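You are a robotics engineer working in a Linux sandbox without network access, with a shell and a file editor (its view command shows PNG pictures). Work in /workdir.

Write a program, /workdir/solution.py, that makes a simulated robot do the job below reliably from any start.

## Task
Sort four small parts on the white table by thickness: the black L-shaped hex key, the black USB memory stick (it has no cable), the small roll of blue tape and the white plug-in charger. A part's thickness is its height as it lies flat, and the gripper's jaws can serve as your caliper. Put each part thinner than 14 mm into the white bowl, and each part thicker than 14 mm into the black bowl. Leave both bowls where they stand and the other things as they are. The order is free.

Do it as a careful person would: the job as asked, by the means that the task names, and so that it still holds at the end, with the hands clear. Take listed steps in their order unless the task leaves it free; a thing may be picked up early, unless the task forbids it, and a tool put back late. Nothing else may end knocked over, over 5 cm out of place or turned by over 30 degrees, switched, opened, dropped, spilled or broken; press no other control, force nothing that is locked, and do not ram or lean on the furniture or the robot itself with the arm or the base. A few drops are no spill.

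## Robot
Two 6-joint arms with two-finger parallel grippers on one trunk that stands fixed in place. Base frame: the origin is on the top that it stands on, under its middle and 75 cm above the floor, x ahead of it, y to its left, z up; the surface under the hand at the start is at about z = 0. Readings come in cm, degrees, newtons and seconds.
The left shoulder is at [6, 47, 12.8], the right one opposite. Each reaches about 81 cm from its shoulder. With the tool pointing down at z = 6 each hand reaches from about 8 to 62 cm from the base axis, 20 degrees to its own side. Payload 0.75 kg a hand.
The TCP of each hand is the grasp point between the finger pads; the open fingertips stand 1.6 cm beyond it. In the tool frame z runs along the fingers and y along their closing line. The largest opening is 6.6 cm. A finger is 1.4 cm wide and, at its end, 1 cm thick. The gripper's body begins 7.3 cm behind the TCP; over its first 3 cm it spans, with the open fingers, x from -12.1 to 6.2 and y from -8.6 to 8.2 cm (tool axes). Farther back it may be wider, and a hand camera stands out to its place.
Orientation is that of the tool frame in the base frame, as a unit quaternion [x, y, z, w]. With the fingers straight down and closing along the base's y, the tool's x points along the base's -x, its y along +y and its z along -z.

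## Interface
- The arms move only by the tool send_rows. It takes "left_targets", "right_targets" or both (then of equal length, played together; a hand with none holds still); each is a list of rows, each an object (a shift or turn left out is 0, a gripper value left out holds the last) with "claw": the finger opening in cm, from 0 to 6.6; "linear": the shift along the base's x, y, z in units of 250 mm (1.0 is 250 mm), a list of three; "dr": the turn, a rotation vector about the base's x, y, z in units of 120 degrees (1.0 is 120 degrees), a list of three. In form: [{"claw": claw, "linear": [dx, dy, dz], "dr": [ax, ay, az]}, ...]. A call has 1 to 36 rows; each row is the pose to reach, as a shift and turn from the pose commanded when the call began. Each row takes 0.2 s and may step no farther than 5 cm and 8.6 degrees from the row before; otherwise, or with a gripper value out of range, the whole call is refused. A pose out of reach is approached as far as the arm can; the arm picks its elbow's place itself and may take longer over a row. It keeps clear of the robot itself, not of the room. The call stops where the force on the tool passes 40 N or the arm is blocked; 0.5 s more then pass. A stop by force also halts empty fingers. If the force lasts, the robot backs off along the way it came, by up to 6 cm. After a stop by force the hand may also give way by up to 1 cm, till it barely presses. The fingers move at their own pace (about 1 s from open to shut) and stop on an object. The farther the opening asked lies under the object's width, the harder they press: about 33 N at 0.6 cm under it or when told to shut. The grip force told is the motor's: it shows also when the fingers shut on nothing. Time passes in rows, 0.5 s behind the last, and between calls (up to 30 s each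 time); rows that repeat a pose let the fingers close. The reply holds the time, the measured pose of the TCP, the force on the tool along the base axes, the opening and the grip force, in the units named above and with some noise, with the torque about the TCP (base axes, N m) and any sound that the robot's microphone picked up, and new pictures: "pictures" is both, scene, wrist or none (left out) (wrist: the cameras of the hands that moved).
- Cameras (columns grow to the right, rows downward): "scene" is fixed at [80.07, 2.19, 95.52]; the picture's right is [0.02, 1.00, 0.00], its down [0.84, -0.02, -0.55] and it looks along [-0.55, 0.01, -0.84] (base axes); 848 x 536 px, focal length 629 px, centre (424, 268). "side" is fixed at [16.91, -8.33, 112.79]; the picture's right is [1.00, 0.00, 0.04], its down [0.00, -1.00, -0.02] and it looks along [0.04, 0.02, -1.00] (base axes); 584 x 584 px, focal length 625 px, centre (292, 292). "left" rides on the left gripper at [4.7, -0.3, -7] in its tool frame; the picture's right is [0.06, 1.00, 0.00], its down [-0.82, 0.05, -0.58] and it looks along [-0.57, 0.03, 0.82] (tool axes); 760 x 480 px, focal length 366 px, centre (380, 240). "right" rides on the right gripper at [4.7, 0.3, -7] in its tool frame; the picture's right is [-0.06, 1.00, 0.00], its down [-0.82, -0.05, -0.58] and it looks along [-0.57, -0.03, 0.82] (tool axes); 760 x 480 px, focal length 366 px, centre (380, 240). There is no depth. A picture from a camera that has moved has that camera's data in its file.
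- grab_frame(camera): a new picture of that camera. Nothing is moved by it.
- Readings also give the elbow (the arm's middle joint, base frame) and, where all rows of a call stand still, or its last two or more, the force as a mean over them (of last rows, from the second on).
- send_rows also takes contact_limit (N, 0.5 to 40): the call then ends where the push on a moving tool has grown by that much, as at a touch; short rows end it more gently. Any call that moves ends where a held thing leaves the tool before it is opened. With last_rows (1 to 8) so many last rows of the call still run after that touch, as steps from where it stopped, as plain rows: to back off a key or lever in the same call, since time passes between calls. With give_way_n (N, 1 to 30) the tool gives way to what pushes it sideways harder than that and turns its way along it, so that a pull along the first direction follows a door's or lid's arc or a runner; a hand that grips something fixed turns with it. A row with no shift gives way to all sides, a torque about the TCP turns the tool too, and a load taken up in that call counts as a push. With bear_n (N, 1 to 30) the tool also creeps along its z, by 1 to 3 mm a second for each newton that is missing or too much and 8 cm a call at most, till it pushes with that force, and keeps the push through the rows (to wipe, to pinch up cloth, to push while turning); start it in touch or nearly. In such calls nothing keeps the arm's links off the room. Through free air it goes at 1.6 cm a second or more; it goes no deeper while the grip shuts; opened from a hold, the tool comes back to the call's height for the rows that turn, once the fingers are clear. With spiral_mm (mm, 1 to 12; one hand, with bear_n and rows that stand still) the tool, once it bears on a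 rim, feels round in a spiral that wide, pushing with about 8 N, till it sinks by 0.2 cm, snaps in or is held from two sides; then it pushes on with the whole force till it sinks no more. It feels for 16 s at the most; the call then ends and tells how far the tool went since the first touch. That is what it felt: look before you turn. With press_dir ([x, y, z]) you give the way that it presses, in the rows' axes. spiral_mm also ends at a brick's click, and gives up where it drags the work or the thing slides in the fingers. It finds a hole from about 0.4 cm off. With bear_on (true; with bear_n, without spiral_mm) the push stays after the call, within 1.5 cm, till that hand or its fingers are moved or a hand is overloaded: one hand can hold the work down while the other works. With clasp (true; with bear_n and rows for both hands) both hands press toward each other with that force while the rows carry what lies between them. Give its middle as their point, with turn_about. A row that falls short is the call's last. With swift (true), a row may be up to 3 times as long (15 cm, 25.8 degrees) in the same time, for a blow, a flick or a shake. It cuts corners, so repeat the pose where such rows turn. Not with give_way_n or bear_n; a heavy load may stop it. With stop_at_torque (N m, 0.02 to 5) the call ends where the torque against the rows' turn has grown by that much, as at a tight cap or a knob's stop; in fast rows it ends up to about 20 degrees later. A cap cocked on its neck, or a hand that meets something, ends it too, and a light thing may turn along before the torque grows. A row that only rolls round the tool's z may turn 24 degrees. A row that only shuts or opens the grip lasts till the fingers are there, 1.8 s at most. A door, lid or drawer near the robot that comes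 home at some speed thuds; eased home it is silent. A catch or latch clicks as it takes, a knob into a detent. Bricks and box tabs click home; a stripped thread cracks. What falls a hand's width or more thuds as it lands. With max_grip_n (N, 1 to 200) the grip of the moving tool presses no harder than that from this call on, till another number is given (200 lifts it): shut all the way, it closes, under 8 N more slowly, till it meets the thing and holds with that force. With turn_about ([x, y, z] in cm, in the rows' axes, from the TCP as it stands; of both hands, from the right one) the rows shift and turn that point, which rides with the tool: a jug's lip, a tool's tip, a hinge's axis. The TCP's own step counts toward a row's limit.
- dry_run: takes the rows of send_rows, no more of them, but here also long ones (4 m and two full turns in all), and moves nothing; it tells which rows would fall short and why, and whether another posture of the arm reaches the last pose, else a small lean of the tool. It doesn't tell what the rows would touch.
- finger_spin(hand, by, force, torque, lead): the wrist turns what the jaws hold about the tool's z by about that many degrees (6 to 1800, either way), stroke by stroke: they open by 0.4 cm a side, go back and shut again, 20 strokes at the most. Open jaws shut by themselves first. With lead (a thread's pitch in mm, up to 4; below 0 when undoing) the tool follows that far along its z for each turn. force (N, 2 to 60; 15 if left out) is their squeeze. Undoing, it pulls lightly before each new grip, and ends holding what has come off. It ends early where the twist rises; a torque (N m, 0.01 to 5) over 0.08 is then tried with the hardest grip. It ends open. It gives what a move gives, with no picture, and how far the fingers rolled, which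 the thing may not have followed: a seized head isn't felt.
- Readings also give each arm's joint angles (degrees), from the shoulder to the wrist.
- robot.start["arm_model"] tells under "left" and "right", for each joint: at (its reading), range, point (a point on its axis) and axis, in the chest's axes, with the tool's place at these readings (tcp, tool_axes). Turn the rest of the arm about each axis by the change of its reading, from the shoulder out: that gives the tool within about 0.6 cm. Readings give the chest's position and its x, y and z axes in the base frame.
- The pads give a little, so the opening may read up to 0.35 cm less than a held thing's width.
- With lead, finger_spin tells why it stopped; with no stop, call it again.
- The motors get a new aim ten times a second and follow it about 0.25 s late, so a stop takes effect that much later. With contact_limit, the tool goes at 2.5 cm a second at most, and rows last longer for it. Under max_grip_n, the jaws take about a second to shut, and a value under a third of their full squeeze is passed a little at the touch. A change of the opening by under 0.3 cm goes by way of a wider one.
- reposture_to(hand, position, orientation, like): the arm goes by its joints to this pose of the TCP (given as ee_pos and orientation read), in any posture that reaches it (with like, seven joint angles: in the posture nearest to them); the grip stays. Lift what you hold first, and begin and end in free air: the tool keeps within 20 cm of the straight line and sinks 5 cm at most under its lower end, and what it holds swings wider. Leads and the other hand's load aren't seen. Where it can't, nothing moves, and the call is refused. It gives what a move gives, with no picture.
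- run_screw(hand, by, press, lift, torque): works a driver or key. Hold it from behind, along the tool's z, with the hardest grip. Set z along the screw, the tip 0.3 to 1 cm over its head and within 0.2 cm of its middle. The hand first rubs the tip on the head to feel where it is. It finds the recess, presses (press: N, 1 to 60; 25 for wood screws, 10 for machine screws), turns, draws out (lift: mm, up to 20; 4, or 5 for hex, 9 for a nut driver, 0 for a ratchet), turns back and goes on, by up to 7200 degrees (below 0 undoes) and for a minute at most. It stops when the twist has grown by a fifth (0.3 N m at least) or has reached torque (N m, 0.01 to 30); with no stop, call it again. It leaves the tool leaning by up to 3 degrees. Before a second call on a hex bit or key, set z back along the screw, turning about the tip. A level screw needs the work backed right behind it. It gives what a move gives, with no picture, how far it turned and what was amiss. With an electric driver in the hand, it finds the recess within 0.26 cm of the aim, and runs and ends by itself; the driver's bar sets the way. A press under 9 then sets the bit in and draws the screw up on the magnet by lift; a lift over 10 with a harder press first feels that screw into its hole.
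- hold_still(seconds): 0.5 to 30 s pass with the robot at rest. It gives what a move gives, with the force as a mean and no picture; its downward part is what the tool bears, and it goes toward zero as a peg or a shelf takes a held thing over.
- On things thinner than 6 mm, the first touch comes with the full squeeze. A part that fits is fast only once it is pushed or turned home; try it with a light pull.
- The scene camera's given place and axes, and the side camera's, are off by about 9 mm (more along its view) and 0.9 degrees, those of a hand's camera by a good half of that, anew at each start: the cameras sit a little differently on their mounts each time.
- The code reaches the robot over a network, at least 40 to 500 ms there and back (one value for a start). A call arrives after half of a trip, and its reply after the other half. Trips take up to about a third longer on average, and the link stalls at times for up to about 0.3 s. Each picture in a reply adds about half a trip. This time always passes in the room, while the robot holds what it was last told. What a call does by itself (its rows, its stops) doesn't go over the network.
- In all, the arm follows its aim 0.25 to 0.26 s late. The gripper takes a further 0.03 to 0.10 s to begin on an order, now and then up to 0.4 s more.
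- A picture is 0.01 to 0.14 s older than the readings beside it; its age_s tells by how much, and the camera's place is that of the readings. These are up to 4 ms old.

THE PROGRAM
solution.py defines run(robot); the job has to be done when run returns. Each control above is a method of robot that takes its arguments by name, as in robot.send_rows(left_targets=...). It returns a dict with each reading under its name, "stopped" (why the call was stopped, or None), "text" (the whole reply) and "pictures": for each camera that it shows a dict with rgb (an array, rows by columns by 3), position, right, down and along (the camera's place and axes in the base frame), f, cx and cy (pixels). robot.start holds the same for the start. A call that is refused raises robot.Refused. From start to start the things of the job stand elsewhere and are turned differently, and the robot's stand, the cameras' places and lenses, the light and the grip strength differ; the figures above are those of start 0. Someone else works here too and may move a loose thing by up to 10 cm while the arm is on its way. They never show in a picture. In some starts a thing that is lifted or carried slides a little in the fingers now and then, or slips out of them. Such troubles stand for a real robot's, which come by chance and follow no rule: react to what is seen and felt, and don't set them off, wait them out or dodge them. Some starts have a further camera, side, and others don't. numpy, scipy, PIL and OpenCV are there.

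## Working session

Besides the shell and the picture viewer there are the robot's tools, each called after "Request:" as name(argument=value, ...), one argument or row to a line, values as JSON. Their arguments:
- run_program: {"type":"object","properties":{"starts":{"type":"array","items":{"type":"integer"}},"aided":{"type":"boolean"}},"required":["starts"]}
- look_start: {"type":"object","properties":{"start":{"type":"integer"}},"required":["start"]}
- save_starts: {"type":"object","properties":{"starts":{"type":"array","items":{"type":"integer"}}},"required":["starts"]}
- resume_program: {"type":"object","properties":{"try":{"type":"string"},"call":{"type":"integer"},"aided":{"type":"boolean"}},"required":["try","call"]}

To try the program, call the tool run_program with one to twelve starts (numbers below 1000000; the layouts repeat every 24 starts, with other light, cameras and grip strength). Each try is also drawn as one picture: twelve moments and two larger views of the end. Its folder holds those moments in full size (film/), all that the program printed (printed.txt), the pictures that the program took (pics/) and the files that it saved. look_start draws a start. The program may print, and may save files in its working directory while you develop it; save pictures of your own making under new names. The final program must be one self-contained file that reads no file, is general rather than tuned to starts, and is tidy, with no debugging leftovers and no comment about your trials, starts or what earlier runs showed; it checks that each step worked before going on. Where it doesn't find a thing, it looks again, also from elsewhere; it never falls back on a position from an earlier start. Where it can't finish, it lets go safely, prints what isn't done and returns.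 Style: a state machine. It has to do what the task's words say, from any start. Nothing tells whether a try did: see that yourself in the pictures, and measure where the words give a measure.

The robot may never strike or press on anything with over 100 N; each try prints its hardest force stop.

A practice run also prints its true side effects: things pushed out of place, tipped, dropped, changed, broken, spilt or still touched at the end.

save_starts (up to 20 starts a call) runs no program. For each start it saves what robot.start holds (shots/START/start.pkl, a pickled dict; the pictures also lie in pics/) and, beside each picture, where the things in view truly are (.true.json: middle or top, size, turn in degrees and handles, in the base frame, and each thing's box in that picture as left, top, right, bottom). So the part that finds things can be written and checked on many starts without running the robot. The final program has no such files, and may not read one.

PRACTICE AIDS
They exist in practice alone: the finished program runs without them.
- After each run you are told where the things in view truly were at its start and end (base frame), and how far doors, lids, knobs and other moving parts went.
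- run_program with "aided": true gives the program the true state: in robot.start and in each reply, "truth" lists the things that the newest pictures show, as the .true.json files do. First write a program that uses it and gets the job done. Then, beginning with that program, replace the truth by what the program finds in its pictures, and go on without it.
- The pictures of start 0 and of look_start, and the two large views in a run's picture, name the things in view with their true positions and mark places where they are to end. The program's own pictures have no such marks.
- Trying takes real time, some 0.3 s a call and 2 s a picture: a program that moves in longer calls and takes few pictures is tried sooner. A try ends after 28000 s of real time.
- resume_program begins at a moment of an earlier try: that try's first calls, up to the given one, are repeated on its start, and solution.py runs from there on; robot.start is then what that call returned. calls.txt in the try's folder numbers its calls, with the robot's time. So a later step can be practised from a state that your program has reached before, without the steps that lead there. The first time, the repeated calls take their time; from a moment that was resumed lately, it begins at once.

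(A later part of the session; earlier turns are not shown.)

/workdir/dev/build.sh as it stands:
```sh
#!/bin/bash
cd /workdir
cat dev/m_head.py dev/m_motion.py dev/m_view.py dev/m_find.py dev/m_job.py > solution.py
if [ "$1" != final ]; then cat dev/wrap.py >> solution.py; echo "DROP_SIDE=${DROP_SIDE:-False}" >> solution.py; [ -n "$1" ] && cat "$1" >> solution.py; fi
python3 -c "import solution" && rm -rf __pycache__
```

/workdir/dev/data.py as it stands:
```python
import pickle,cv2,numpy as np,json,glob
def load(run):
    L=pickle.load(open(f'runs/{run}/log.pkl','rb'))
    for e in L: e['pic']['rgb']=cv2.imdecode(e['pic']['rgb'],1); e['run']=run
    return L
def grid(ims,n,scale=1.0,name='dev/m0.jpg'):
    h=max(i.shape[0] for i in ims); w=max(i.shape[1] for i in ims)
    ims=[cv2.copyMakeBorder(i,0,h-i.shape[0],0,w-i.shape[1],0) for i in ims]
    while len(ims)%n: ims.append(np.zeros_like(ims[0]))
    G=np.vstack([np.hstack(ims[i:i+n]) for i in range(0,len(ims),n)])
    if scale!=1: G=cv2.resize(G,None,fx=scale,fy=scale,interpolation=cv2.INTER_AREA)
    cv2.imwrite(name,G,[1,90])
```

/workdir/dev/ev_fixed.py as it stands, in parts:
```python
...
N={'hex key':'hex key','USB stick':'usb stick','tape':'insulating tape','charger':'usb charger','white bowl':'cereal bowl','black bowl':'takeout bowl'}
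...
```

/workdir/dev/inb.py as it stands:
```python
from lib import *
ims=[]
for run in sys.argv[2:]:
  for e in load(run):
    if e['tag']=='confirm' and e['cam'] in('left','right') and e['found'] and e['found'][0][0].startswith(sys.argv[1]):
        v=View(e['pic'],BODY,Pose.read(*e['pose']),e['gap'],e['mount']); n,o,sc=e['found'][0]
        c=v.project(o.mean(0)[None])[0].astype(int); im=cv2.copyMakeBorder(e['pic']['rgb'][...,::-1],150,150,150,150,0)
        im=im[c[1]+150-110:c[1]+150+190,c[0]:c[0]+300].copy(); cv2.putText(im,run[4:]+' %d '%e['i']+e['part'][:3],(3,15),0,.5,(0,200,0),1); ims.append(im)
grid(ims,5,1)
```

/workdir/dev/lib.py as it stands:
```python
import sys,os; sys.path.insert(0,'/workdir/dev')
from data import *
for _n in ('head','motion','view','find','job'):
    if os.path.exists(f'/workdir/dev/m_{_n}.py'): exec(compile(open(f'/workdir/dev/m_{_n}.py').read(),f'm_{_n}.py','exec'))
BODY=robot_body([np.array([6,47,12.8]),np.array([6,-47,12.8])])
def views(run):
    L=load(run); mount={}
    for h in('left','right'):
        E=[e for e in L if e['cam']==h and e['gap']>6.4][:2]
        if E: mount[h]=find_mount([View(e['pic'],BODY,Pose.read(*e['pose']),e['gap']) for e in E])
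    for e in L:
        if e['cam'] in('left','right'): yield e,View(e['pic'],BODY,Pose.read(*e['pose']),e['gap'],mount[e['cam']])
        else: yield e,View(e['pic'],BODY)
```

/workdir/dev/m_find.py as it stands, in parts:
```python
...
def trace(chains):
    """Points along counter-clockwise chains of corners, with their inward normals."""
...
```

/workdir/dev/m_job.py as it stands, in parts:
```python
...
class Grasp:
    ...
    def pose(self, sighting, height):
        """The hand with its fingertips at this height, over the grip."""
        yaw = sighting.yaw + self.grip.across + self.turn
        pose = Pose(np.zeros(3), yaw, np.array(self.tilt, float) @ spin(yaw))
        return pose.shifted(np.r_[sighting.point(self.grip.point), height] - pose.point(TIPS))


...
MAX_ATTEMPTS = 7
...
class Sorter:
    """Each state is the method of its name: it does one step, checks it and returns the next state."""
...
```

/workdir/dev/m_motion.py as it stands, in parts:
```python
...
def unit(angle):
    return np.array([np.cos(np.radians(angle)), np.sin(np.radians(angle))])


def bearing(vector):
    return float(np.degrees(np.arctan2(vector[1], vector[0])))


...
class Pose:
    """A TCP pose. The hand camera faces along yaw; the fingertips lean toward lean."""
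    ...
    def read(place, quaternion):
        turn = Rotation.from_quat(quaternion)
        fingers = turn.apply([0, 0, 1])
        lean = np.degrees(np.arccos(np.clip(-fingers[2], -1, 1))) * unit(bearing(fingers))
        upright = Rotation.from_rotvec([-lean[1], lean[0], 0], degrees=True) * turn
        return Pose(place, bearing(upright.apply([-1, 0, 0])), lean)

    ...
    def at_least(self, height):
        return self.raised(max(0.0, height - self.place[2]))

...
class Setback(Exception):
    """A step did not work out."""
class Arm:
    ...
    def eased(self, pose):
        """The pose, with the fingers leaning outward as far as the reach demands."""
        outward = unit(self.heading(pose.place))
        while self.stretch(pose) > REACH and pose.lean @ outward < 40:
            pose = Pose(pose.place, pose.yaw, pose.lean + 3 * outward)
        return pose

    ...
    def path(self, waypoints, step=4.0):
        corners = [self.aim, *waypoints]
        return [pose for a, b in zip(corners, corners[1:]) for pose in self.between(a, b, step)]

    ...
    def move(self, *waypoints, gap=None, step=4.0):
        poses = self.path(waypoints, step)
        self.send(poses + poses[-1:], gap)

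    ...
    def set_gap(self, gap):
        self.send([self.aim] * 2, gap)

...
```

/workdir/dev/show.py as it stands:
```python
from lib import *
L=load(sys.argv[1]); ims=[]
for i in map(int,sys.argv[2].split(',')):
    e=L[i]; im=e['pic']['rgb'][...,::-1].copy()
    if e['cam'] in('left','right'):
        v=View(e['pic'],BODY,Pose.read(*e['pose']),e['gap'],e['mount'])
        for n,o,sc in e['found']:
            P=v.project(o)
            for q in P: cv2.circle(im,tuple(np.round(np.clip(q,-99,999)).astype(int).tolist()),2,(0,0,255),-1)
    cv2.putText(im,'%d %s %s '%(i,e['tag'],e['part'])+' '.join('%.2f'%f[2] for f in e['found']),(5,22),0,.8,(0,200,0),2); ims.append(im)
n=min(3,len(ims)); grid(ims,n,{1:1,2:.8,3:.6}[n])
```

Request:
run_program(
  starts=[10,1,2,6,7,8,9,11],
  aided=true,
)

```text
start 10: the program ran to its end; ended at 358 s after 239 calls; force stops 0; side effects: none; picture: runs/015_start10/film.png
truly, at the start (base frame, cm): usb stick middle [6.5, -17.2, 0.5], turned 46.0 degrees; cereal bowl middle [26.3, -28.5, 3.4], turned 87.0 degrees; usb charger middle [8.4, 6.7, 1.2], turned 103.0 degrees; takeout bowl middle [44.6, 2.4, 3.5], turned 22.0 degrees; insulating tape middle [14.1, -5.8, 1.0], turned -98.0 degrees; hex key middle [6.0, -29.2, 0.3], turned 141.0 degrees; potato middle [29.9, 50.9, 2.6], turned 70.0 degrees; raisin bagel middle [41.0, 39.3, 1.9]; marker pen middle [28.6, -43.0, 0.9], turned 0.0 degrees; wide usb plug middle [24.6, 63.8, 0.3], turned -140.0 degrees; chilli middle [40.9, 27.8, 0.9], turned 0.0 degrees; onion middle [49.6, -25.0, 3.9], turned 10.0 degrees; banana middle [44.5, 19.2, 1.6]; dinner plate middle [56.6, -45.0, 1.3], turned 0.0 degrees
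truly, at the end (base frame, cm): usb stick middle [26.6, -28.9, 1.3], turned 36.0 degrees; cereal bowl middle [26.3, -28.5, 3.4], turned 87.0 degrees; usb charger middle [43.4, 2.4, 1.6], turned 136.0 degrees; takeout bowl middle [44.6, 2.4, 3.5], turned 22.0 degrees; insulating tape middle [44.3, 1.9, 3.8], turned -77.0 degrees; hex key middle [25.8, -29.1, 2.9], turned 38.0 degrees; potato middle [29.9, 50.9, 2.6], turned 70.0 degrees; marker pen middle [28.6, -43.0, 0.9], turned 0.0 degrees; raisin bagel middle [41.0, 39.3, 1.9]; wide usb plug middle [24.6, 63.8, 0.3], turned -140.0 degrees; chilli middle [40.9, 27.8, 0.9], turned 0.0 degrees; dinner plate middle [56.6, -45.0, 1.3], turned 0.0 degrees; onion middle [49.6, -25.0, 3.9], turned 10.0 degrees; banana middle [44.5, 19.2, 1.6]; long usb cable middle [53.8, 72.0, 0.2]
charger: 25 mm thick, for the black bowl
tape: 18 mm thick, for the black bowl
USB stick: 8 mm thick, for the white bowl
hex key: 5 mm thick, for the white bowl
the hex key does not show in the white bowl
all four parts are sorted
cpu 46 pics 41

start 1: the program ran to its end; ended at 265 s after 232 calls; force stops 0; side effects: none; picture: runs/015_start1/film.png
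truly, at the start (base frame, cm): usb stick middle [27.0, -16.5, 0.5], turned 18.0 degrees; cereal bowl middle [43.2, -17.1, 3.4], turned -176.0 degrees; usb charger middle [27.0, 15.6, 1.2], turned -70.0 degrees; takeout bowl middle [42.4, 7.6, 3.5], turned 83.0 degrees; insulating tape middle [18.9, 2.3, 1.0], turned 136.0 degrees; hex key middle [23.3, -27.9, 0.3], turned 55.0 degrees; banana middle [44.5, 24.2, 1.6]; marker pen middle [36.0, -38.0, 0.9], turned 0.0 degrees; onion middle [57.0, -20.0, 3.9], turned 10.0 degrees; chilli middle [40.9, 32.8, 0.9], turned 0.0 degrees; raisin bagel middle [41.0, 44.3, 1.9]
truly, at the end (base frame, cm): usb stick middle [43.9, -17.8, 1.3], turned 36.0 degrees; cereal bowl middle [43.2, -17.1, 3.4], turned -176.0 degrees; usb charger middle [42.8, 7.6, 1.6], turned -47.0 degrees; takeout bowl middle [42.4, 7.6, 3.5], turned 83.0 degrees; insulating tape middle [42.1, 8.6, 3.8], turned 157.0 degrees; hex key middle [42.1, -16.5, 2.7], turned 40.0 degrees; potato middle [29.9, 55.9, 2.6], turned 70.0 degrees; raisin bagel middle [41.0, 44.3, 1.9]; marker pen middle [36.0, -38.0, 0.9], turned 0.0 degrees; chilli middle [40.9, 32.8, 0.9], turned 0.0 degrees; wide usb plug middle [24.6, 68.8, 0.3], turned -140.0 degrees; banana middle [44.5, 24.2, 1.6]; dinner plate middle [64.0, -40.0, 1.3], turned 0.0 degrees
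approach: the charger is no longer in sight
charger: 24 mm thick, for the black bowl
tape: 19 mm thick, for the black bowl
USB stick: 8 mm thick, for the white bowl
hex key: 5 mm thick, for the white bowl
all four parts are sorted
cpu 30 pics 35

start 2: the program ran to its end; ended at 259 s after 215 calls; force stops 0; side effects: none; picture: runs/015_start2/film.png
truly, at the start (base frame, cm): usb stick middle [11.8, -1.9, 0.5], turned 73.0 degrees; cereal bowl middle [24.9, -14.2, 3.4], turned 73.0 degrees; usb charger middle [13.5, 18.6, 1.2], turned -159.0 degrees; takeout bowl middle [40.2, 8.3, 3.5], turned -3.0 degrees; insulating tape middle [10.5, 7.3, 1.0], turned -120.0 degrees; hex key middle [10.5, -19.4, 0.3], turned -91.0 degrees; banana middle [44.5, 24.2, 1.6]; onion middle [49.2, -20.0, 3.9], turned 10.0 degrees; chilli middle [40.9, 32.8, 0.9], turned 0.0 degrees; paper cup middle [63.2, -18.0, 5.6], turned 0.0 degrees; marker pen middle [28.2, -38.0, 0.9], turned 0.0 degrees; raisin bagel middle [41.0, 44.3, 1.9]; dinner plate middle [56.2, -40.0, 1.3], turned 0.0 degrees
truly, at the end (base frame, cm): usb stick middle [24.1, -13.7, 1.3], turned 60.0 degrees; cereal bowl middle [24.9, -14.2, 3.4], turned 73.0 degrees; usb charger middle [41.3, 7.3, 1.6], turned -48.0 degrees; takeout bowl middle [40.2, 8.3, 3.5], turned -3.0 degrees; insulating tape middle [40.2, 8.4, 3.8], turned -84.0 degrees; hex key middle [26.1, -14.3, 2.7], turned -101.0 degrees; potato middle [29.9, 55.9, 2.6], turned 70.0 degrees; raisin bagel middle [41.0, 44.3, 1.9]; marker pen middle [28.2, -38.0, 0.9], turned 0.0 degrees; chilli middle [40.9, 32.8, 0.9], turned 0.0 degrees; wide usb plug middle [24.6, 68.8, 0.3], turned -140.0 degrees; banana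 middle [44.5, 24.2, 1.6]; dinner plate middle [56.2, -40.0, 1.3], turned 0.0 degrees; onion middle [49.2, -20.0, 3.9], turned 10.0 degrees
charger: 23 mm thick, for the black bowl
tape: 19 mm thick, for the black bowl
USB stick: 9 mm thick, for the white bowl
hex key: 5 mm thick, for the white bowl
all four parts are sorted
cpu 29 pics 31

start 6: the program ran to its end; ended at 270 s after 215 calls; force stops 0; side effects: none; picture: runs/015_start6/film.png
truly, at the start (base frame, cm): usb stick middle [22.4, -8.5, 0.5], turned -151.0 degrees; cereal bowl middle [40.8, -18.5, 3.4], turned 0.0 degrees; usb charger middle [18.0, 15.3, 1.2], turned 169.0 degrees; takeout bowl middle [52.0, 8.6, 3.5], turned -20.0 degrees; insulating tape middle [31.9, -0.2, 1.0], turned 118.0 degrees; hex key middle [13.6, -18.2, 0.3], turned 11.0 degrees; banana middle [44.5, 24.2, 1.6]; marker pen middle [35.1, -38.0, 0.9], turned 0.0 degrees; onion middle [56.1, -20.0, 3.9], turned 10.0 degrees; chilli middle [40.9, 32.8, 0.9], turned 0.0 degrees; raisin bagel middle [41.0, 44.3, 1.9]; paper cup middle [70.1, -18.0, 5.6], turned 0.0 degrees
truly, at the end (base frame, cm): usb stick middle [40.2, -18.4, 1.3], turned -139.0 degrees; cereal bowl middle [40.8, -18.5, 3.4], turned 0.0 degrees; usb charger middle [51.1, 10.8, 1.6], turned 144.0 degrees; takeout bowl middle [52.0, 9.2, 3.5], turned -23.0 degrees; insulating tape middle [51.3, 9.9, 3.8], turned 154.0 degrees; hex key middle [40.0, -17.7, 2.7], turned 40.0 degrees; potato middle [29.9, 55.9, 2.6], turned 70.0 degrees; raisin bagel middle [41.0, 44.3, 1.9]; marker pen middle [35.1, -38.0, 0.9], turned 0.0 degrees; chilli middle [40.9, 32.8, 0.9], turned 0.0 degrees; wide usb plug middle [24.6, 68.8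, 0.3], turned -140.0 degrees; banana middle [44.5, 24.2, 1.6]; dinner plate middle [63.1, -40.0, 1.3], turned 0.0 degrees; onion middle [56.1, -20.0, 3.9], turned 10.0 degrees
charger: 23 mm thick, for the black bowl
tape: 19 mm thick, for the black bowl
USB stick: 9 mm thick, for the white bowl
hex key: 5 mm thick, for the white bowl
all four parts are sorted
cpu 27 pics 31

start 7: the program ran to its end; ended at 700 s after 523 calls; force stops 0; side effects: none; picture: runs/015_start7/film.png
truly, at the start (base frame, cm): usb stick middle [9.9, -2.5, 0.5], turned 90.0 degrees; cereal bowl middle [28.3, -15.4, 3.4], turned 96.0 degrees; usb charger middle [22.6, 16.3, 1.2], turned -11.0 degrees; takeout bowl middle [39.1, 7.4, 3.5], turned -81.0 degrees; insulating tape middle [16.9, 3.9, 1.0], turned -75.0 degrees; hex key middle [15.5, -21.3, 0.3], turned 72.0 degrees; banana middle [44.5, 24.2, 1.6]; onion middle [49.3, -20.0, 3.9], turned 10.0 degrees; chilli middle [40.9, 32.8, 0.9], turned 0.0 degrees; marker pen middle [28.3, -38.0, 0.9], turned 0.0 degrees; paper cup middle [63.3, -18.0, 5.6], turned 0.0 degrees; raisin bagel middle [41.0, 44.3, 1.9]; dinner plate middle [56.3, -40.0, 1.3], turned 0.0 degrees
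truly, at the end (base frame, cm): cereal bowl middle [28.3, -15.4, 3.4], turned 96.0 degrees; usb charger middle [39.8, 7.8, 1.6], turned -52.0 degrees; takeout bowl middle [39.1, 7.4, 3.5], turned -81.0 degrees; insulating tape middle [39.1, 8.8, 3.8], turned -57.0 degrees; hex key middle [27.1, -15.1, 2.8], turned 53.0 degrees; potato middle [29.9, 55.9, 2.6], turned 70.0 degrees; raisin bagel middle [41.0, 44.3, 1.9]; marker pen middle [28.3, -38.0, 0.9], turned 0.0 degrees; chilli middle [40.9, 32.8, 0.9], turned 0.0 degrees; wide usb plug middle [24.6, 68.8, 0.3], turned -140.0 degrees; banana middle [44.5, 24.2, 1.6]; dinner plate middle [56.3, -40.0, 1.3], turned 0.0 degrees; onion middle [49.3, -20.0, 3.9], turned 10.0 degrees
charger: 23 mm thick, for the black bowl
tape: 19 mm thick, for the black bowl
approach: the USB stick is no longer in sight
find: the USB stick was not found
find: the USB stick was not found
hex key: 5 mm thick, for the white bowl
find: the USB stick was not found
find: the USB stick was not found
find: the USB stick was not found
find: the USB stick was not found
not done: USB stick
cpu 111 pics 142

start 8: the program ran to its end; ended at 390 s after 289 calls; force stops 0; side effects: marker was pushed out of place; picture: runs/015_start8/film.png
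truly, at the start (base frame, cm): usb stick middle [12.3, -14.6, 0.5], turned -167.0 degrees; cereal bowl middle [37.8, -15.2, 3.4], turned -178.0 degrees; usb charger middle [21.2, 6.3, 1.2], turned -76.0 degrees; takeout bowl middle [38.8, 8.6, 3.5], turned 2.0 degrees; insulating tape middle [12.2, -6.3, 1.0], turned -10.0 degrees; hex key middle [25.8, -35.1, 0.3], turned 169.0 degrees; raisin bagel middle [41.0, 44.3, 1.9]; potato middle [29.9, 55.9, 2.6], turned 70.0 degrees; marker pen middle [32.0, -41.5, 0.9], turned 0.0 degrees; chilli middle [40.9, 32.8, 0.9], turned 0.0 degrees; onion middle [53.0, -23.5, 3.9], turned 10.0 degrees; banana middle [44.5, 24.2, 1.6]; dinner plate middle [60.0, -43.5, 1.3], turned 0.0 degrees; paper cup middle [67.0, -21.5, 5.6], turned 0.0 degrees; long usb cable middle [53.8, 77.0, 0.2]
truly, at the end (base frame, cm): usb stick middle [37.5, -15.1, 1.3], turned -131.0 degrees; cereal bowl middle [37.8, -15.2, 3.4], turned -178.0 degrees; usb charger middle [40.3, 8.0, 1.6], turned -50.0 degrees; takeout bowl middle [38.8, 8.6, 3.5], turned 2.0 degrees; insulating tape middle [39.3, 8.8, 3.8], turned 4.0 degrees; hex key middle [37.2, -14.0, 2.7], turned -132.0 degrees; marker pen middle [31.8, -42.6, 0.8], turned 1.0 degrees; potato middle [29.9, 55.9, 2.6], turned 70.0 degrees; raisin bagel middle [41.0, 44.3, 1.9]; chilli middle [40.9, 32.8, 0.9], turned 0.0 degrees; banana middle [44.5, 24.2, 1.6]; dinner plate middle [60.0, -43.5, 1.3], turned 0.0 degrees; onion middle [53.0, -23.5, 3.9], turned 10.0 degrees
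charger: 23 mm thick, for the black bowl
approach: the tape is no longer in sight
tape: 18 mm thick, for the black bowl
USB stick: 8 mm thick, for the white bowl
hex key: 5 mm thick, for the white bowl
carry: a move ended early: stopped in row 1 (right hand): the held thing left the tool; the commanded pose is now the measured one
carry: a move ended early: stopped in row 1 (right hand): the held thing left the tool; the commanded pose is now the measured one
all four parts are sorted
cpu 33 pics 41

start 9: the program ran to its end; ended at 253 s after 218 calls; force stops 0; side effects: none; picture: runs/015_start9/film.png
truly, at the start (base frame, cm): usb stick middle [18.1, -25.0, 0.5], turned -77.0 degrees; cereal bowl middle [38.1, -17.1, 3.4], turned 85.0 degrees; usb charger middle [19.8, 4.8, 1.2], turned -162.0 degrees; takeout bowl middle [39.2, 8.4, 3.5], turned -72.0 degrees; insulating tape middle [17.0, -2.4, 1.0], turned 177.0 degrees; hex key middle [26.9, -33.9, 0.3], turned -153.0 degrees; potato middle [29.9, 55.9, 2.6], turned 70.0 degrees; marker pen middle [32.0, -42.5, 0.9], turned 0.0 degrees; raisin bagel middle [41.0, 44.3, 1.9]; chilli middle [40.9, 32.8, 0.9], turned 0.0 degrees; onion middle [53.0, -24.5, 3.9], turned 10.0 degrees; wide usb plug middle [24.6, 68.8, 0.3], turned -140.0 degrees; dinner plate middle [60.0, -44.5, 1.3], turned 0.0 degrees; banana middle [44.5, 24.2, 1.6]
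truly, at the end (base frame, cm): usb stick middle [38.0, -17.4, 1.3], turned -133.0 degrees; cereal bowl middle [38.1, -17.1, 3.4], turned 85.0 degrees; usb charger middle [40.5, 7.7, 1.6], turned -55.0 degrees; takeout bowl middle [39.2, 8.4, 3.5], turned -72.0 degrees; insulating tape middle [39.3, 9.5, 3.8], turned -172.0 degrees; hex key middle [38.6, -17.4, 2.6], turned -149.0 degrees; potato middle [29.9, 55.9, 2.6], turned 70.0 degrees; marker pen middle [32.0, -42.5, 0.9], turned 0.0 degrees; raisin bagel middle [41.0, 44.3, 1.9]; chilli middle [40.9, 32.8, 0.9], turned 0.0 degrees; wide usb plug middle [24.6, 68.8, 0.3], turned -140.0 degrees; banana middle [44.5, 24.2, 1.6]; dinner plate middle [60.0, -44.5, 1.3], turned 0.0 degrees; onion middle [53.0, -24.5, 3.9], turned 10.0 degrees
charger: 24 mm thick, for the black bowl
tape: 19 mm thick, for the black bowl
USB stick: 8 mm thick, for the white bowl
hex key: 5 mm thick, for the white bowl
all four parts are sorted
cpu 30 pics 32

start 11: the program ran to its end; ended at 293 s after 222 calls; force stops 0; side effects: none; picture: runs/015_start11/film.png
truly, at the start (base frame, cm): usb stick middle [12.4, -9.3, 0.5], turned -11.0 degrees; cereal bowl middle [40.8, -14.0, 3.4], turned 0.0 degrees; usb charger middle [22.7, 16.7, 1.2], turned 133.0 degrees; takeout bowl middle [53.9, 10.5, 3.5], turned 178.0 degrees; insulating tape middle [14.0, 0.2, 1.0], turned -4.0 degrees; hex key middle [16.6, -18.2, 0.3], turned -1.0 degrees; banana middle [44.5, 24.2, 1.6]; chilli middle [40.9, 32.8, 0.9], turned 0.0 degrees; marker pen middle [34.8, -38.0, 0.9], turned 0.0 degrees; onion middle [55.8, -20.0, 3.9], turned 10.0 degrees
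truly, at the end (base frame, cm): usb stick middle [41.5, -14.2, 1.3], turned 39.0 degrees; cereal bowl middle [40.8, -14.0, 3.4], turned 0.0 degrees; usb charger middle [52.1, 10.6, 1.6], turned 146.0 degrees; takeout bowl middle [53.5, 10.4, 3.5], turned 179.0 degrees; insulating tape middle [52.6, 10.4, 3.8], turned 28.0 degrees; hex key middle [42.0, -15.2, 2.9], turned 51.0 degrees; potato middle [29.9, 55.9, 2.6], turned 70.0 degrees; raisin bagel middle [41.0, 44.3, 1.9]; marker pen middle [34.8, -38.0, 0.9], turned 0.0 degrees; chilli middle [40.9, 32.8, 0.9], turned 0.0 degrees; wide usb plug middle [24.6, 68.8, 0.3], turned -140.0 degrees; banana middle [44.5, 24.2, 1.6]; dinner plate middle [62.8, -40.0, 1.3], turned 0.0 degrees; onion middle [55.8, -20.0, 3.9], turned 10.0 degrees
truly, parts that move: clamp jaw slides from -27 (shut) to 30 (open) mm: -0.8 at the start, -0.8 to -0.8 on the way, -0.8 at the end; clamp release lever turns from 0 (shut) to 20 (open) degrees: -0 at the start, -0 to -0 on the way, -0 at the end
charger: 24 mm thick, for the black bowl
tape: 19 mm thick, for the black bowl
USB stick: 9 mm thick, for the white bowl
hex key: 5 mm thick, for the white bowl
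all four parts are sorted
cpu 30 pics 34
```

```bash
cd /workdir; grep -n -m1 -A32 "^FIND USB" runs/015_start7/trace.txt | cut -c1-170; echo; grep -A75 "^FIND hex" runs/015_start8/trace.txt | grep -v "^      #.*g2\.[0-9]* F\[.*\] $" | cut -c1-150 | head -70
```

```text
145:FIND USB stick #124 t146
146-      #125 t150 l [30.38, 46.93, 28.42] g6.59 F[11.0, -1.0, 6.0] 
147-      #127 t155 r [10.41, -9.18, 16.29] g6.60 F[-1.0, -15.0, -3.0] 
148-    p18 wrist USB stick: [1.00 s1.00 e[0.5, -0.2]] [0.96 s0.39 e[-8.1, 9.6]]
149-APPROACH USB stick #128 t155
150-      #129 t157 r [10.39, -9.03, 16.3] g4.10 F[-1.0, -6.0, 0.0] 
151-      #131 t159 r [10.22, -6.63, 8.53] g6.61 F[1.0, 14.0, -1.0] 
152-    p19 track dark: [1.00 s1.00 d[-0.6, 0.0]]
153-      #133 t161 r [9.9, -4.19, 5.4] g4.10 F[2.0, 2.0, 8.0] 
154-    p20 track dark: [0.00 s1.00 d[0.4, -0.9]]
155-    p20 wrist USB stick: [0.58 s0.58 e[0.9, -4.9]] [0.07 s0.36 e[0.4, -8.0]]
156-  SETBACK the USB stick is no longer in sight
157-RECOVER USB stick #134 t161
158-      #135 t163 r [9.89, -4.23, 5.35] g4.10 F[1.0, 1.0, 6.0] 
159-      #136 t165 r [9.74, -4.28, 14.65] g4.10 F[0.0, -1.0, -10.0] 
160-CHOOSE USB stick #136 t165
161-FIND USB stick #136 t165
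162-      #138 t167 r [9.37, -7.69, 16.12] g6.61 F[-0.0, -16.0, -6.0] 
163-    p21 wrist USB stick: [0.97 s0.42 e[0.8, 5.6]] [0.87 s0.42 e[-2.3, 8.9]]
164-      #141 t172 r [1.98, 5.77, 15.94] g6.61 F[2.0, -28.0, -10.0] 
165-    p22 wrist USB stick: [0.85 s0.42 e[4.8, -2.4]] [0.65 s0.47 e[3.8, 1.6]]
166-      #144 t178 r [9.42, -10.02, 28.6] g6.61 F[2.0, 17.0, 7.0] 
167-    p23 wrist USB stick: [0.73 s0.50 e[2.0, 4.2]] [0.61 s0.36 e[-0.8, 5.8]]
168-      #147 t182 r [5.95, 1.41, 15.97] g6.61 F[0.0, -19.0, -4.0] 
169-    p24 wrist USB stick: [0.44 s0.28 e[-6.3, 4.2]] [0.15 s0.33 e[-9.0, 3.8]]
170-      #149 t187 r [33.94, -38.46, 25.69] g6.61 F[13.0, 5.0, 5.0] 
171-      #150 t189 r [30.33, -47.22, 28.09] g6.61 F[11.0, 0.0, 5.0] 
172-    p26 fixed USB stick: [0.41 s0.69 e[15.7, 47.3]] [0.19 s1.00 e[40.6, -39.5]]
173-    p26 fixed USB stick: [0.00 s1.00 e[35.5, 12.2]] [0.00 s1.00 e[34.2, 11.1]]
174-      #154 t194 r [10.43, -40.01, 29.65] g6.61 F[5.0, 4.0, 8.0] 
175-    p27 wrist USB stick: [0.90 s0.44 e[10.5, -39.6]] [0.47 s0.17 e[3.4, -38.5]]
176-      #157 t197 r [11.51, -39.37, 16.67] g6.61 F[1.0, 4.0, 8.0] 
177-    p28 wrist USB stick: [0.89 s0.44 e[10.4, -39.5]] [0.81 s0.39 e[7.8, -38.5]]

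FIND hex key #190 t254
      #192 t258 r [22.04, -36.35, 16.38] g6.58 F[8.0, 6.0, 2.0] 
    p28 wrist hex key: [1.00 s1.00 e[-0.3, 1.2]] [0.57 s0.97 e[-5.6, -1.9]]
APPROACH hex key #193 t258
      #195 t262 r [22.38, -31.76, 9.6] g6.58 F[-0.0, 0.0, 6.0] 
    p29 track dark: [1.00 s1.00 d[-0.2, -0.6]]
    p30 track dark: [1.00 s1.00 d[0.2, -0.2]]
    grasp right pt[1, 0] roll-51 tilt(0, 0) gap2.8 cost0.4
STRADDLE hex key #198 t266
SEIZE hex key #210 t280
      #211 t282 r [24.77, -33.12, 1.74] g0.46 F[4.0, 3.0, 2.0] 
      #212 t284 r [24.39, -33.4, 4.45] g0.46 F[1.0, 1.0, -10.0] 
CARRY hex key #212 t284
      #214 t286 r [24.71, -33.19, 15.55] g0.00 F[1.0, 2.0, -7.0] 
      #215 t287 r [24.86, -32.98, 15.6] g0.00 F[5.0, 5.0, 2.0] stopped in row 1 (right hand): the held thing left the tool; the commanded pose is now 
  SETBACK a move ended early: stopped in row 1 (right hand): the held thing left the tool; the commanded pose is now the measured one
RECOVER hex key #215 t287
      #216 t288 r [24.83, -33.05, 15.56] g0.00 F[4.0, 5.0, 3.0] 
CHOOSE hex key #218 t291
FIND hex key #218 t291
      #220 t294 r [21.77, -35.37, 15.96] g6.55 F[7.0, 7.0, 2.0] 
    p31 wrist hex key: [1.00 s1.00 e[-2.0, -1.5]] [0.54 s1.00 e[-3.3, 4.7]]
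APPROACH hex key #221 t294
      #223 t299 r [24.91, -33.17, 9.14] g6.55 F[0.0, -0.0, 7.0] 
    p32 track dark: [1.00 s1.00 d[0.0, -0.6]]
    p33 track dark: [1.00 s1.00 d[0.3, -0.3]]
    grasp right pt[1, 0] roll-64 tilt(0, 0) gap2.8 cost0.5
STRADDLE hex key #226 t302
SEIZE hex key #240 t319
      #241 t320 r [27.33, -35.37, 1.72] g0.47 F[-4.0, -2.0, 2.0] 
      #242 t322 r [27.08, -35.47, 4.66] g0.47 F[1.0, 1.0, -9.0] 
CARRY hex key #242 t322
      #244 t324 r [27.18, -35.49, 15.08] g0.03 F[2.0, 0.0, -8.0] 
    SOUND heard: thud
      #245 t325 r [27.36, -35.3, 15.24] g0.03 F[4.0, 3.0, 2.0] stopped in row 1 (right hand): the held thing left the tool; the commanded pose is now 
  SETBACK a move ended early: stopped in row 1 (right hand): the held thing left the tool; the commanded pose is now the measured one
RECOVER hex key #245 t325
      #246 t326 r [27.33, -35.37, 15.17] g0.03 F[2.0, 2.0, 4.0] 
CHOOSE hex key #248 t329
FIND hex key #248 t329
      #250 t332 r [23.83, -37.39, 15.79] g6.60 F[9.0, 4.0, 1.0] 
    p34 wrist hex key: [1.00 s1.00 e[-2.3, -0.8]] [0.66 s1.00 e[-2.2, -1.0]]
APPROACH hex key #251 t332
      #253 t338 r [27.26, -35.47, 9.21] g6.60 F[0.0, 1.0, 5.0] 
    p35 track dark: [0.97 s1.00 d[-0.5, -0.6]]
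    p36 track dark: [0.98 s1.00 d[0.3, -0.4]]
    grasp right pt[1, 0] roll-82 tilt(0, 0) gap2.8 cost0.7
STRADDLE hex key #256 t341
SEIZE hex key #270 t358
      #271 t360 r [28.52, -38.48, 1.7] g0.46 F[-2.0, 1.0, 2.0] 
      #272 t362 r [28.26, -38.65, 4.58] g0.46 F[1.0, 2.0, -10.0] 
CARRY hex key #272 t362
      #274 t364 r [28.17, -38.59, 15.45] g0.46 F[3.0, 1.0, -8.0] 
      #275 t368 r [34.39, -17.89, 15.64] g0.45 F[-9.0, -10.0, -4.0] 
    p37 wrist white bowl: [0.96 s0.29 e[-0.5, 0.7]] [0.49 s0.35 e[-4.4, -1.6]]
RELEASE hex key #276 t368
      #278 t370 r [37.59, -15.5, 13.92] g0.45 F[-11.0, -10.0, -4.0] 
      #279 t372 r [37.83, -15.37, 8.72] g0.42 F[1.0, 2.0, 5.0] 
      #280 t373 r [37.96, -15.41, 7.24] g0.42 F[1.0, 1.0, 5.0] 
CONFIRM hex key #282 t377
      #284 t378 r [34.57, -17.65, 14.75] g6.59 F[13.0, 10.0, 2.0] 
    p38 wrist white bowl: [0.99 s0.79 e[-0.4, 0.9]] [0.83 s0.76 e[-0.1, 0.9]]
    p38 inbowl hex key 5.1
CHOOSE hex key #285 t378
INSPECT hex key #285 t378
      #286 t382 r [30.3, -47.2, 27.57] g6.59 F[10.0, 1.0, 4.0] 
    p40 fixed USB stick: [0.94 s1.00 e[-0.8, -1.0]] [0.80 s1.00 e[-2.9, -3.2]]
    p40 fixed USB stick: [0.99 s1.00 e[-0.2, 0.6]] [0.08 s1.00 e[0.2, 18.1]]
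    p40 fixed charger: [0.61 s1.00 e[20.0, -35.6]] [0.45 s1.00 e[-43.4, -47.3]]
    p40 fixed charger: [0.84 s1.00 e[-2.2, -23.8]] [0.27 s1.00 e[-5.9, -22.0]]
```

```bash
cd /workdir; OMP_NUM_THREADS=1 python3 dev/show.py 015_start7 19,20,21,22,23,24,25,26,27; python3 - <<'E'
import sys; sys.path.insert(0,'dev')
from data import *
L=load('015_start7')
last=None
for e in L:
    t=e['truth']['usb stick']; s=(t['centre'],t['yaw'],t['tilt'])
    if s!=last: print(e['i'],s); last=s
E
```

```text
0 ([9.9, -2.5, 0.5], 90.0, 0)
20 ([1.2, 1.1, 0.5], 82.0, 0)
```

View /workdir/dev/m0.jpg

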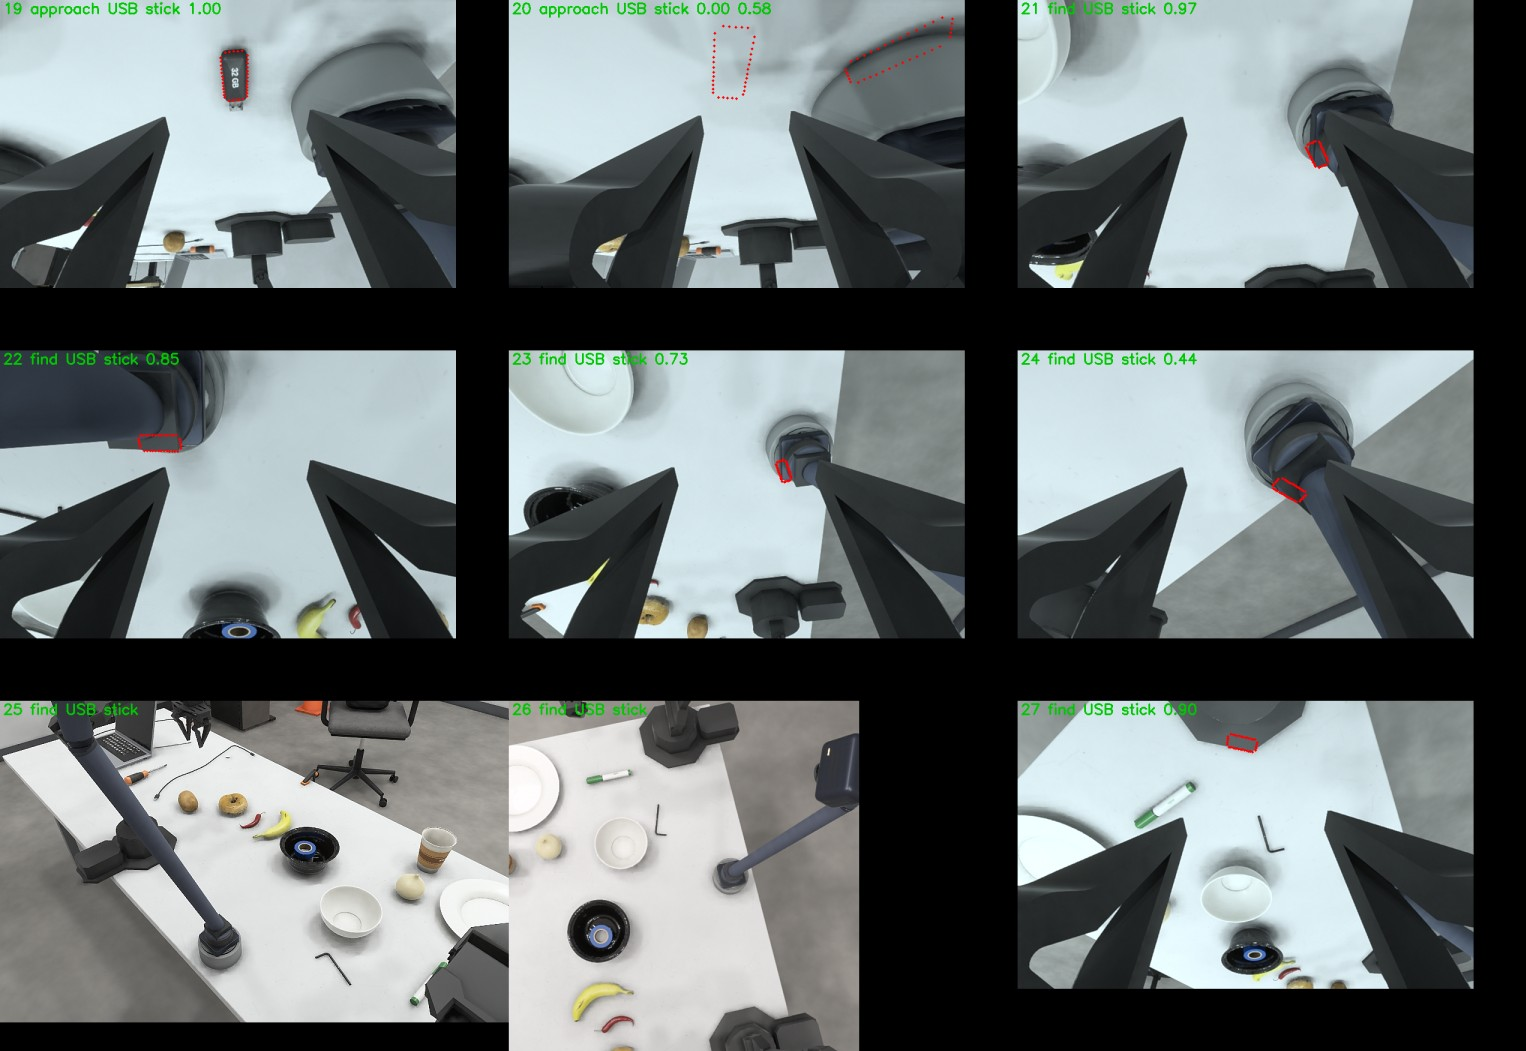

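```bash
cd /workdir; cat > dev/slide.py <<'E'
from lib import *
from ev_fixed import N
import re
for run in sys.argv[1:]:
    tr=open(f'runs/{run}/trace.txt').read().split('\n'); out=[]
    for e in load(run):
        if e['tag']=='carry' and e['load'] is not None:
            t=e['truth'][N[e['part']]]; P=Pose.read(*e['pose'])
            rel=(np.array(t['centre'])-P.place)@P.axes; mid=(e['load'].min(0)+e['load'].max(0))/2
            out.append('%s dz%.1f tilt%d lean%.0f g%.2f'%(e['part'][:3],rel[2]-mid[2],t['tilt'],np.linalg.norm(P.lean),e['gap']))
    print(run,*out,sep=' | ')
E
OMP_NUM_THREADS=1 python3 dev/slide.py $(cd runs; ls -d 009_* 013_* 015_*)
```

```text
009_start0 | cha dz-0.1 tilt4 lean6 g3.50 | tap dz0.1 tilt5 lean5 g1.34 | USB dz-0.1 tilt1 lean0 g1.67 | hex dz-0.1 tilt1 lean0 g0.40
009_start21 | cha dz-0.3 tilt10 lean10 g3.49 | tap dz0.1 tilt12 lean12 g1.31 | USB dz-0.0 tilt2 lean0 g1.67 | hex dz-0.2 tilt3 lean0 g0.47
009_start4 | cha dz-0.1 tilt2 lean2 g3.50 | tap dz0.1 tilt2 lean3 g1.35 | tap dz0.0 tilt13 lean12 g1.30 | tap dz0.1 tilt1 lean0 g1.30 | USB dz0.1 tilt2 lean1 g1.66
009_start5 | cha dz0.1 tilt3 lean0 g3.58 | tap dz-0.0 tilt2 lean2 g1.31 | USB dz-0.1 tilt7 lean0 g1.74 | hex dz-0.1 tilt2 lean1 g0.47
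013_start10 | tap dz0.2 tilt4 lean4 g1.37 | USB dz-0.0 tilt2 lean0 g1.65 | hex dz0.1 tilt6 lean0 g0.45
013_start13 | cha dz-0.2 tilt3 lean2 g3.51 | tap dz-0.1 tilt2 lean2 g1.40 | USB dz-0.1 tilt2 lean0 g1.72 | hex dz-0.2 tilt0 lean0 g0.48
013_start14 | cha dz0.4 tilt20 lean1 g3.49 | tap dz-0.2 tilt3 lean3 g1.36 | USB dz-0.1 tilt12 lean0 g1.69 | hex dz-0.2 tilt179 lean0 g0.47
013_start18 | cha dz0.2 tilt13 lean0 g3.51 | tap dz0.0 tilt2 lean2 g1.40 | USB dz-0.1 tilt2 lean1 g1.69 | hex dz-0.1 tilt2 lean0 g0.48
013_start22 | cha dz1.9 tilt5 lean7 g3.48 | tap dz-0.1 tilt9 lean9 g1.36 | USB dz-0.1 tilt0 lean0 g1.70 | hex dz-0.2 tilt2 lean0 g0.47
013_start4 | cha dz0.3 tilt2 lean2 g3.49 | tap dz0.0 tilt3 lean2 g1.35 | tap dz-0.0 tilt13 lean12 g1.35 | tap dz-0.0 tilt3 lean3 g1.35 | USB dz-0.0 tilt1 lean0 g1.67 | USB dz0.0 tilt1 lean1 g1.67 | USB dz-0.0 tilt1 lean1 g1.67 | USB dz0.0 tilt0 lean1 g1.67 | hex dz2.5 tilt38 lean1 g0.41
015_start1 | cha dz-0.1 tilt2 lean1 g3.47 | tap dz-0.1 tilt2 lean1 g1.37 | USB dz0.3 tilt2 lean0 g1.69 | hex dz-0.1 tilt1 lean1 g0.48
015_start10 | cha dz-0.4 tilt19 lean6 g3.61 | tap dz0.1 tilt4 lean3 g1.35 | USB dz-0.1 tilt2 lean0 g1.68 | hex dz0.1 tilt5 lean1 g0.47
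015_start11 | cha dz0.3 tilt6 lean8 g3.50 | tap dz0.0 tilt6 lean6 g1.37 | USB dz0.1 tilt3 lean1 g1.68 | hex dz0.6 tilt27 lean1 g0.45
015_start2 | cha dz2.0 tilt1 lean1 g3.48 | tap dz0.0 tilt1 lean1 g1.36 | USB dz-0.3 tilt14 lean2 g1.72 | hex dz-0.1 tilt1 lean1 g0.47
015_start6 | cha dz-0.2 tilt8 lean6 g3.50 | tap dz0.0 tilt3 lean1 g1.34 | USB dz-0.1 tilt2 lean2 g1.66 | hex dz-0.1 tilt2 lean0 g0.50
015_start7 | cha dz0.2 tilt2 lean1 g3.53 | tap dz-0.0 tilt0 lean1 g1.34 | hex dz-0.1 tilt0 lean1 g0.46
015_start8 | cha dz0.9 tilt4 lean0 g3.51 | tap dz0.6 tilt3 lean2 g1.35 | USB dz0.2 tilt3 lean0 g1.67 | hex dz-1.2 tilt166 lean1 g0.45
015_start9 | cha dz-0.1 tilt2 lean0 g3.49 | cha dz-0.0 tilt2 lean0 g3.49 | tap dz-0.0 tilt3 lean2 g1.34 | USB dz0.0 tilt1 lean0 g1.67 | hex dz-0.1 tilt0 lean0 g0.47
```

```bash
cd /workdir; python3 - <<'E'
import sys; sys.path.insert(0,'dev')
from data import *
L=load('015_start8')
for n in ('marker pen','hex key'):
  last=None
  for e in L:
    t=e['truth'][n]; s=(t['centre'],t['yaw'],t['tilt'])
    if s!=last: print(n,e['i'],e['tag'],s); last=s
M=load('015_start2'); c=[e for e in M if e['tag']=='carry'][0]
ims=[L[i]['pic']['rgb'][...,::-1] for i in (30,31,34,35,36)]+[c['pic']['rgb'][...,::-1]]
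grid(ims,3,.6)
E
```

```text
marker pen 0 survey ([32.0, -41.5, 0.9], 0.0, 0)
marker pen 34 find ([32.0, -42.5, 0.8], 1.0, 54)
marker pen 37 carry ([31.8, -42.6, 0.8], 1.0, 54)
hex key 0 survey ([25.8, -35.1, 0.3], 169.0, 0)
hex key 31 find ([29.2, -34.6, 0.3], 149.0, 180)
hex key 34 find ([30.4, -38.2, 1.2], 124.0, 168)
hex key 37 carry ([34.0, -16.8, 15.3], -132.0, 166)
hex key 38 confirm ([37.2, -14.0, 2.7], -132.0, 161)
```

View /workdir/dev/m0.jpg

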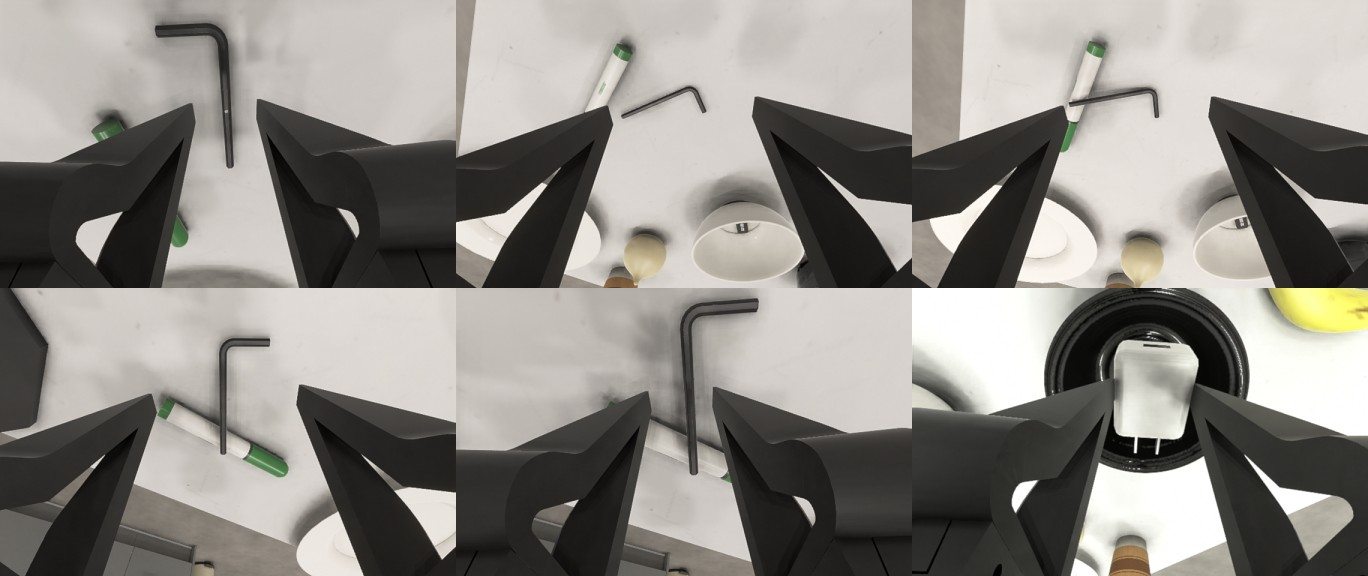

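```bash
cd /workdir; grep -h "inbowl" runs/01[35]_*/trace.txt | awk '{k=$3; v=$NF; a[k]=a[k]" "v} END{for(k in a) print k, a[k]}'; OMP_NUM_THREADS=1 python3 dev/inb.py white 015_start10 015_start1 015_start2 015_start11 015_start9
cat > dev/x_drop.py <<'E'

# drop harness: lets parts fall from the carrying height, to see how they land and how the program recovers
import random as _rd
_seize=Sorter.seize
def _seize2(self):
    r=_seize(self)
    n=self.__dict__.setdefault('drops',Counter()); n[self.part]+=1
    if n[self.part]<=DROPS.get(self.part,0):
        a=self.arm; rnd=_rd.Random(int(1000*a.pose.place[0])+n[self.part])
        p=a.eased(a.aim.at_least(rnd.uniform(8,16)))
        tip=rnd.uniform(0,TIP)*unit(rnd.uniform(0,360))
        q=a.eased(Pose(p.place+np.r_[3*unit(bearing(np.array([22,-5])-p.place[:2])),0],p.yaw,p.lean+tip))
        try:
            a.move(p); a.move(q); a.set_gap(a.gap+2.0); a.move(p)
        except Setback as e: print('harness',e)
        raise Setback('dropped by the harness')
    return r
Sorter.seize=_seize2
DROPS={'charger':2,'tape':2,'USB stick':2,'hex key':1}; TIP=40; MAX_ATTEMPTS=6
E
dev/build.sh dev/x_drop.py
```

```text
hex  3.1 3.3 5.5 0.2 3.5 6.2 3.8 6.0 1.5 3.6 4.4 4.7 5.9 5.1 6.0
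tape  33.1 40.9 26.9 22.0 31.5 38.1 25.8 33.3 32.9 32.9 33.1 23.4 27.9 26.1
USB  7.8 7.3 7.5 7.3 7.6 7.5 7.5 7.7 7.7 7.9 7.1 7.4 7.4
charger  16.6 15.9 14.2 15.3 15.3 14.4 15.6 18.8 15.1 14.4 13.3 15.3 14.9
```

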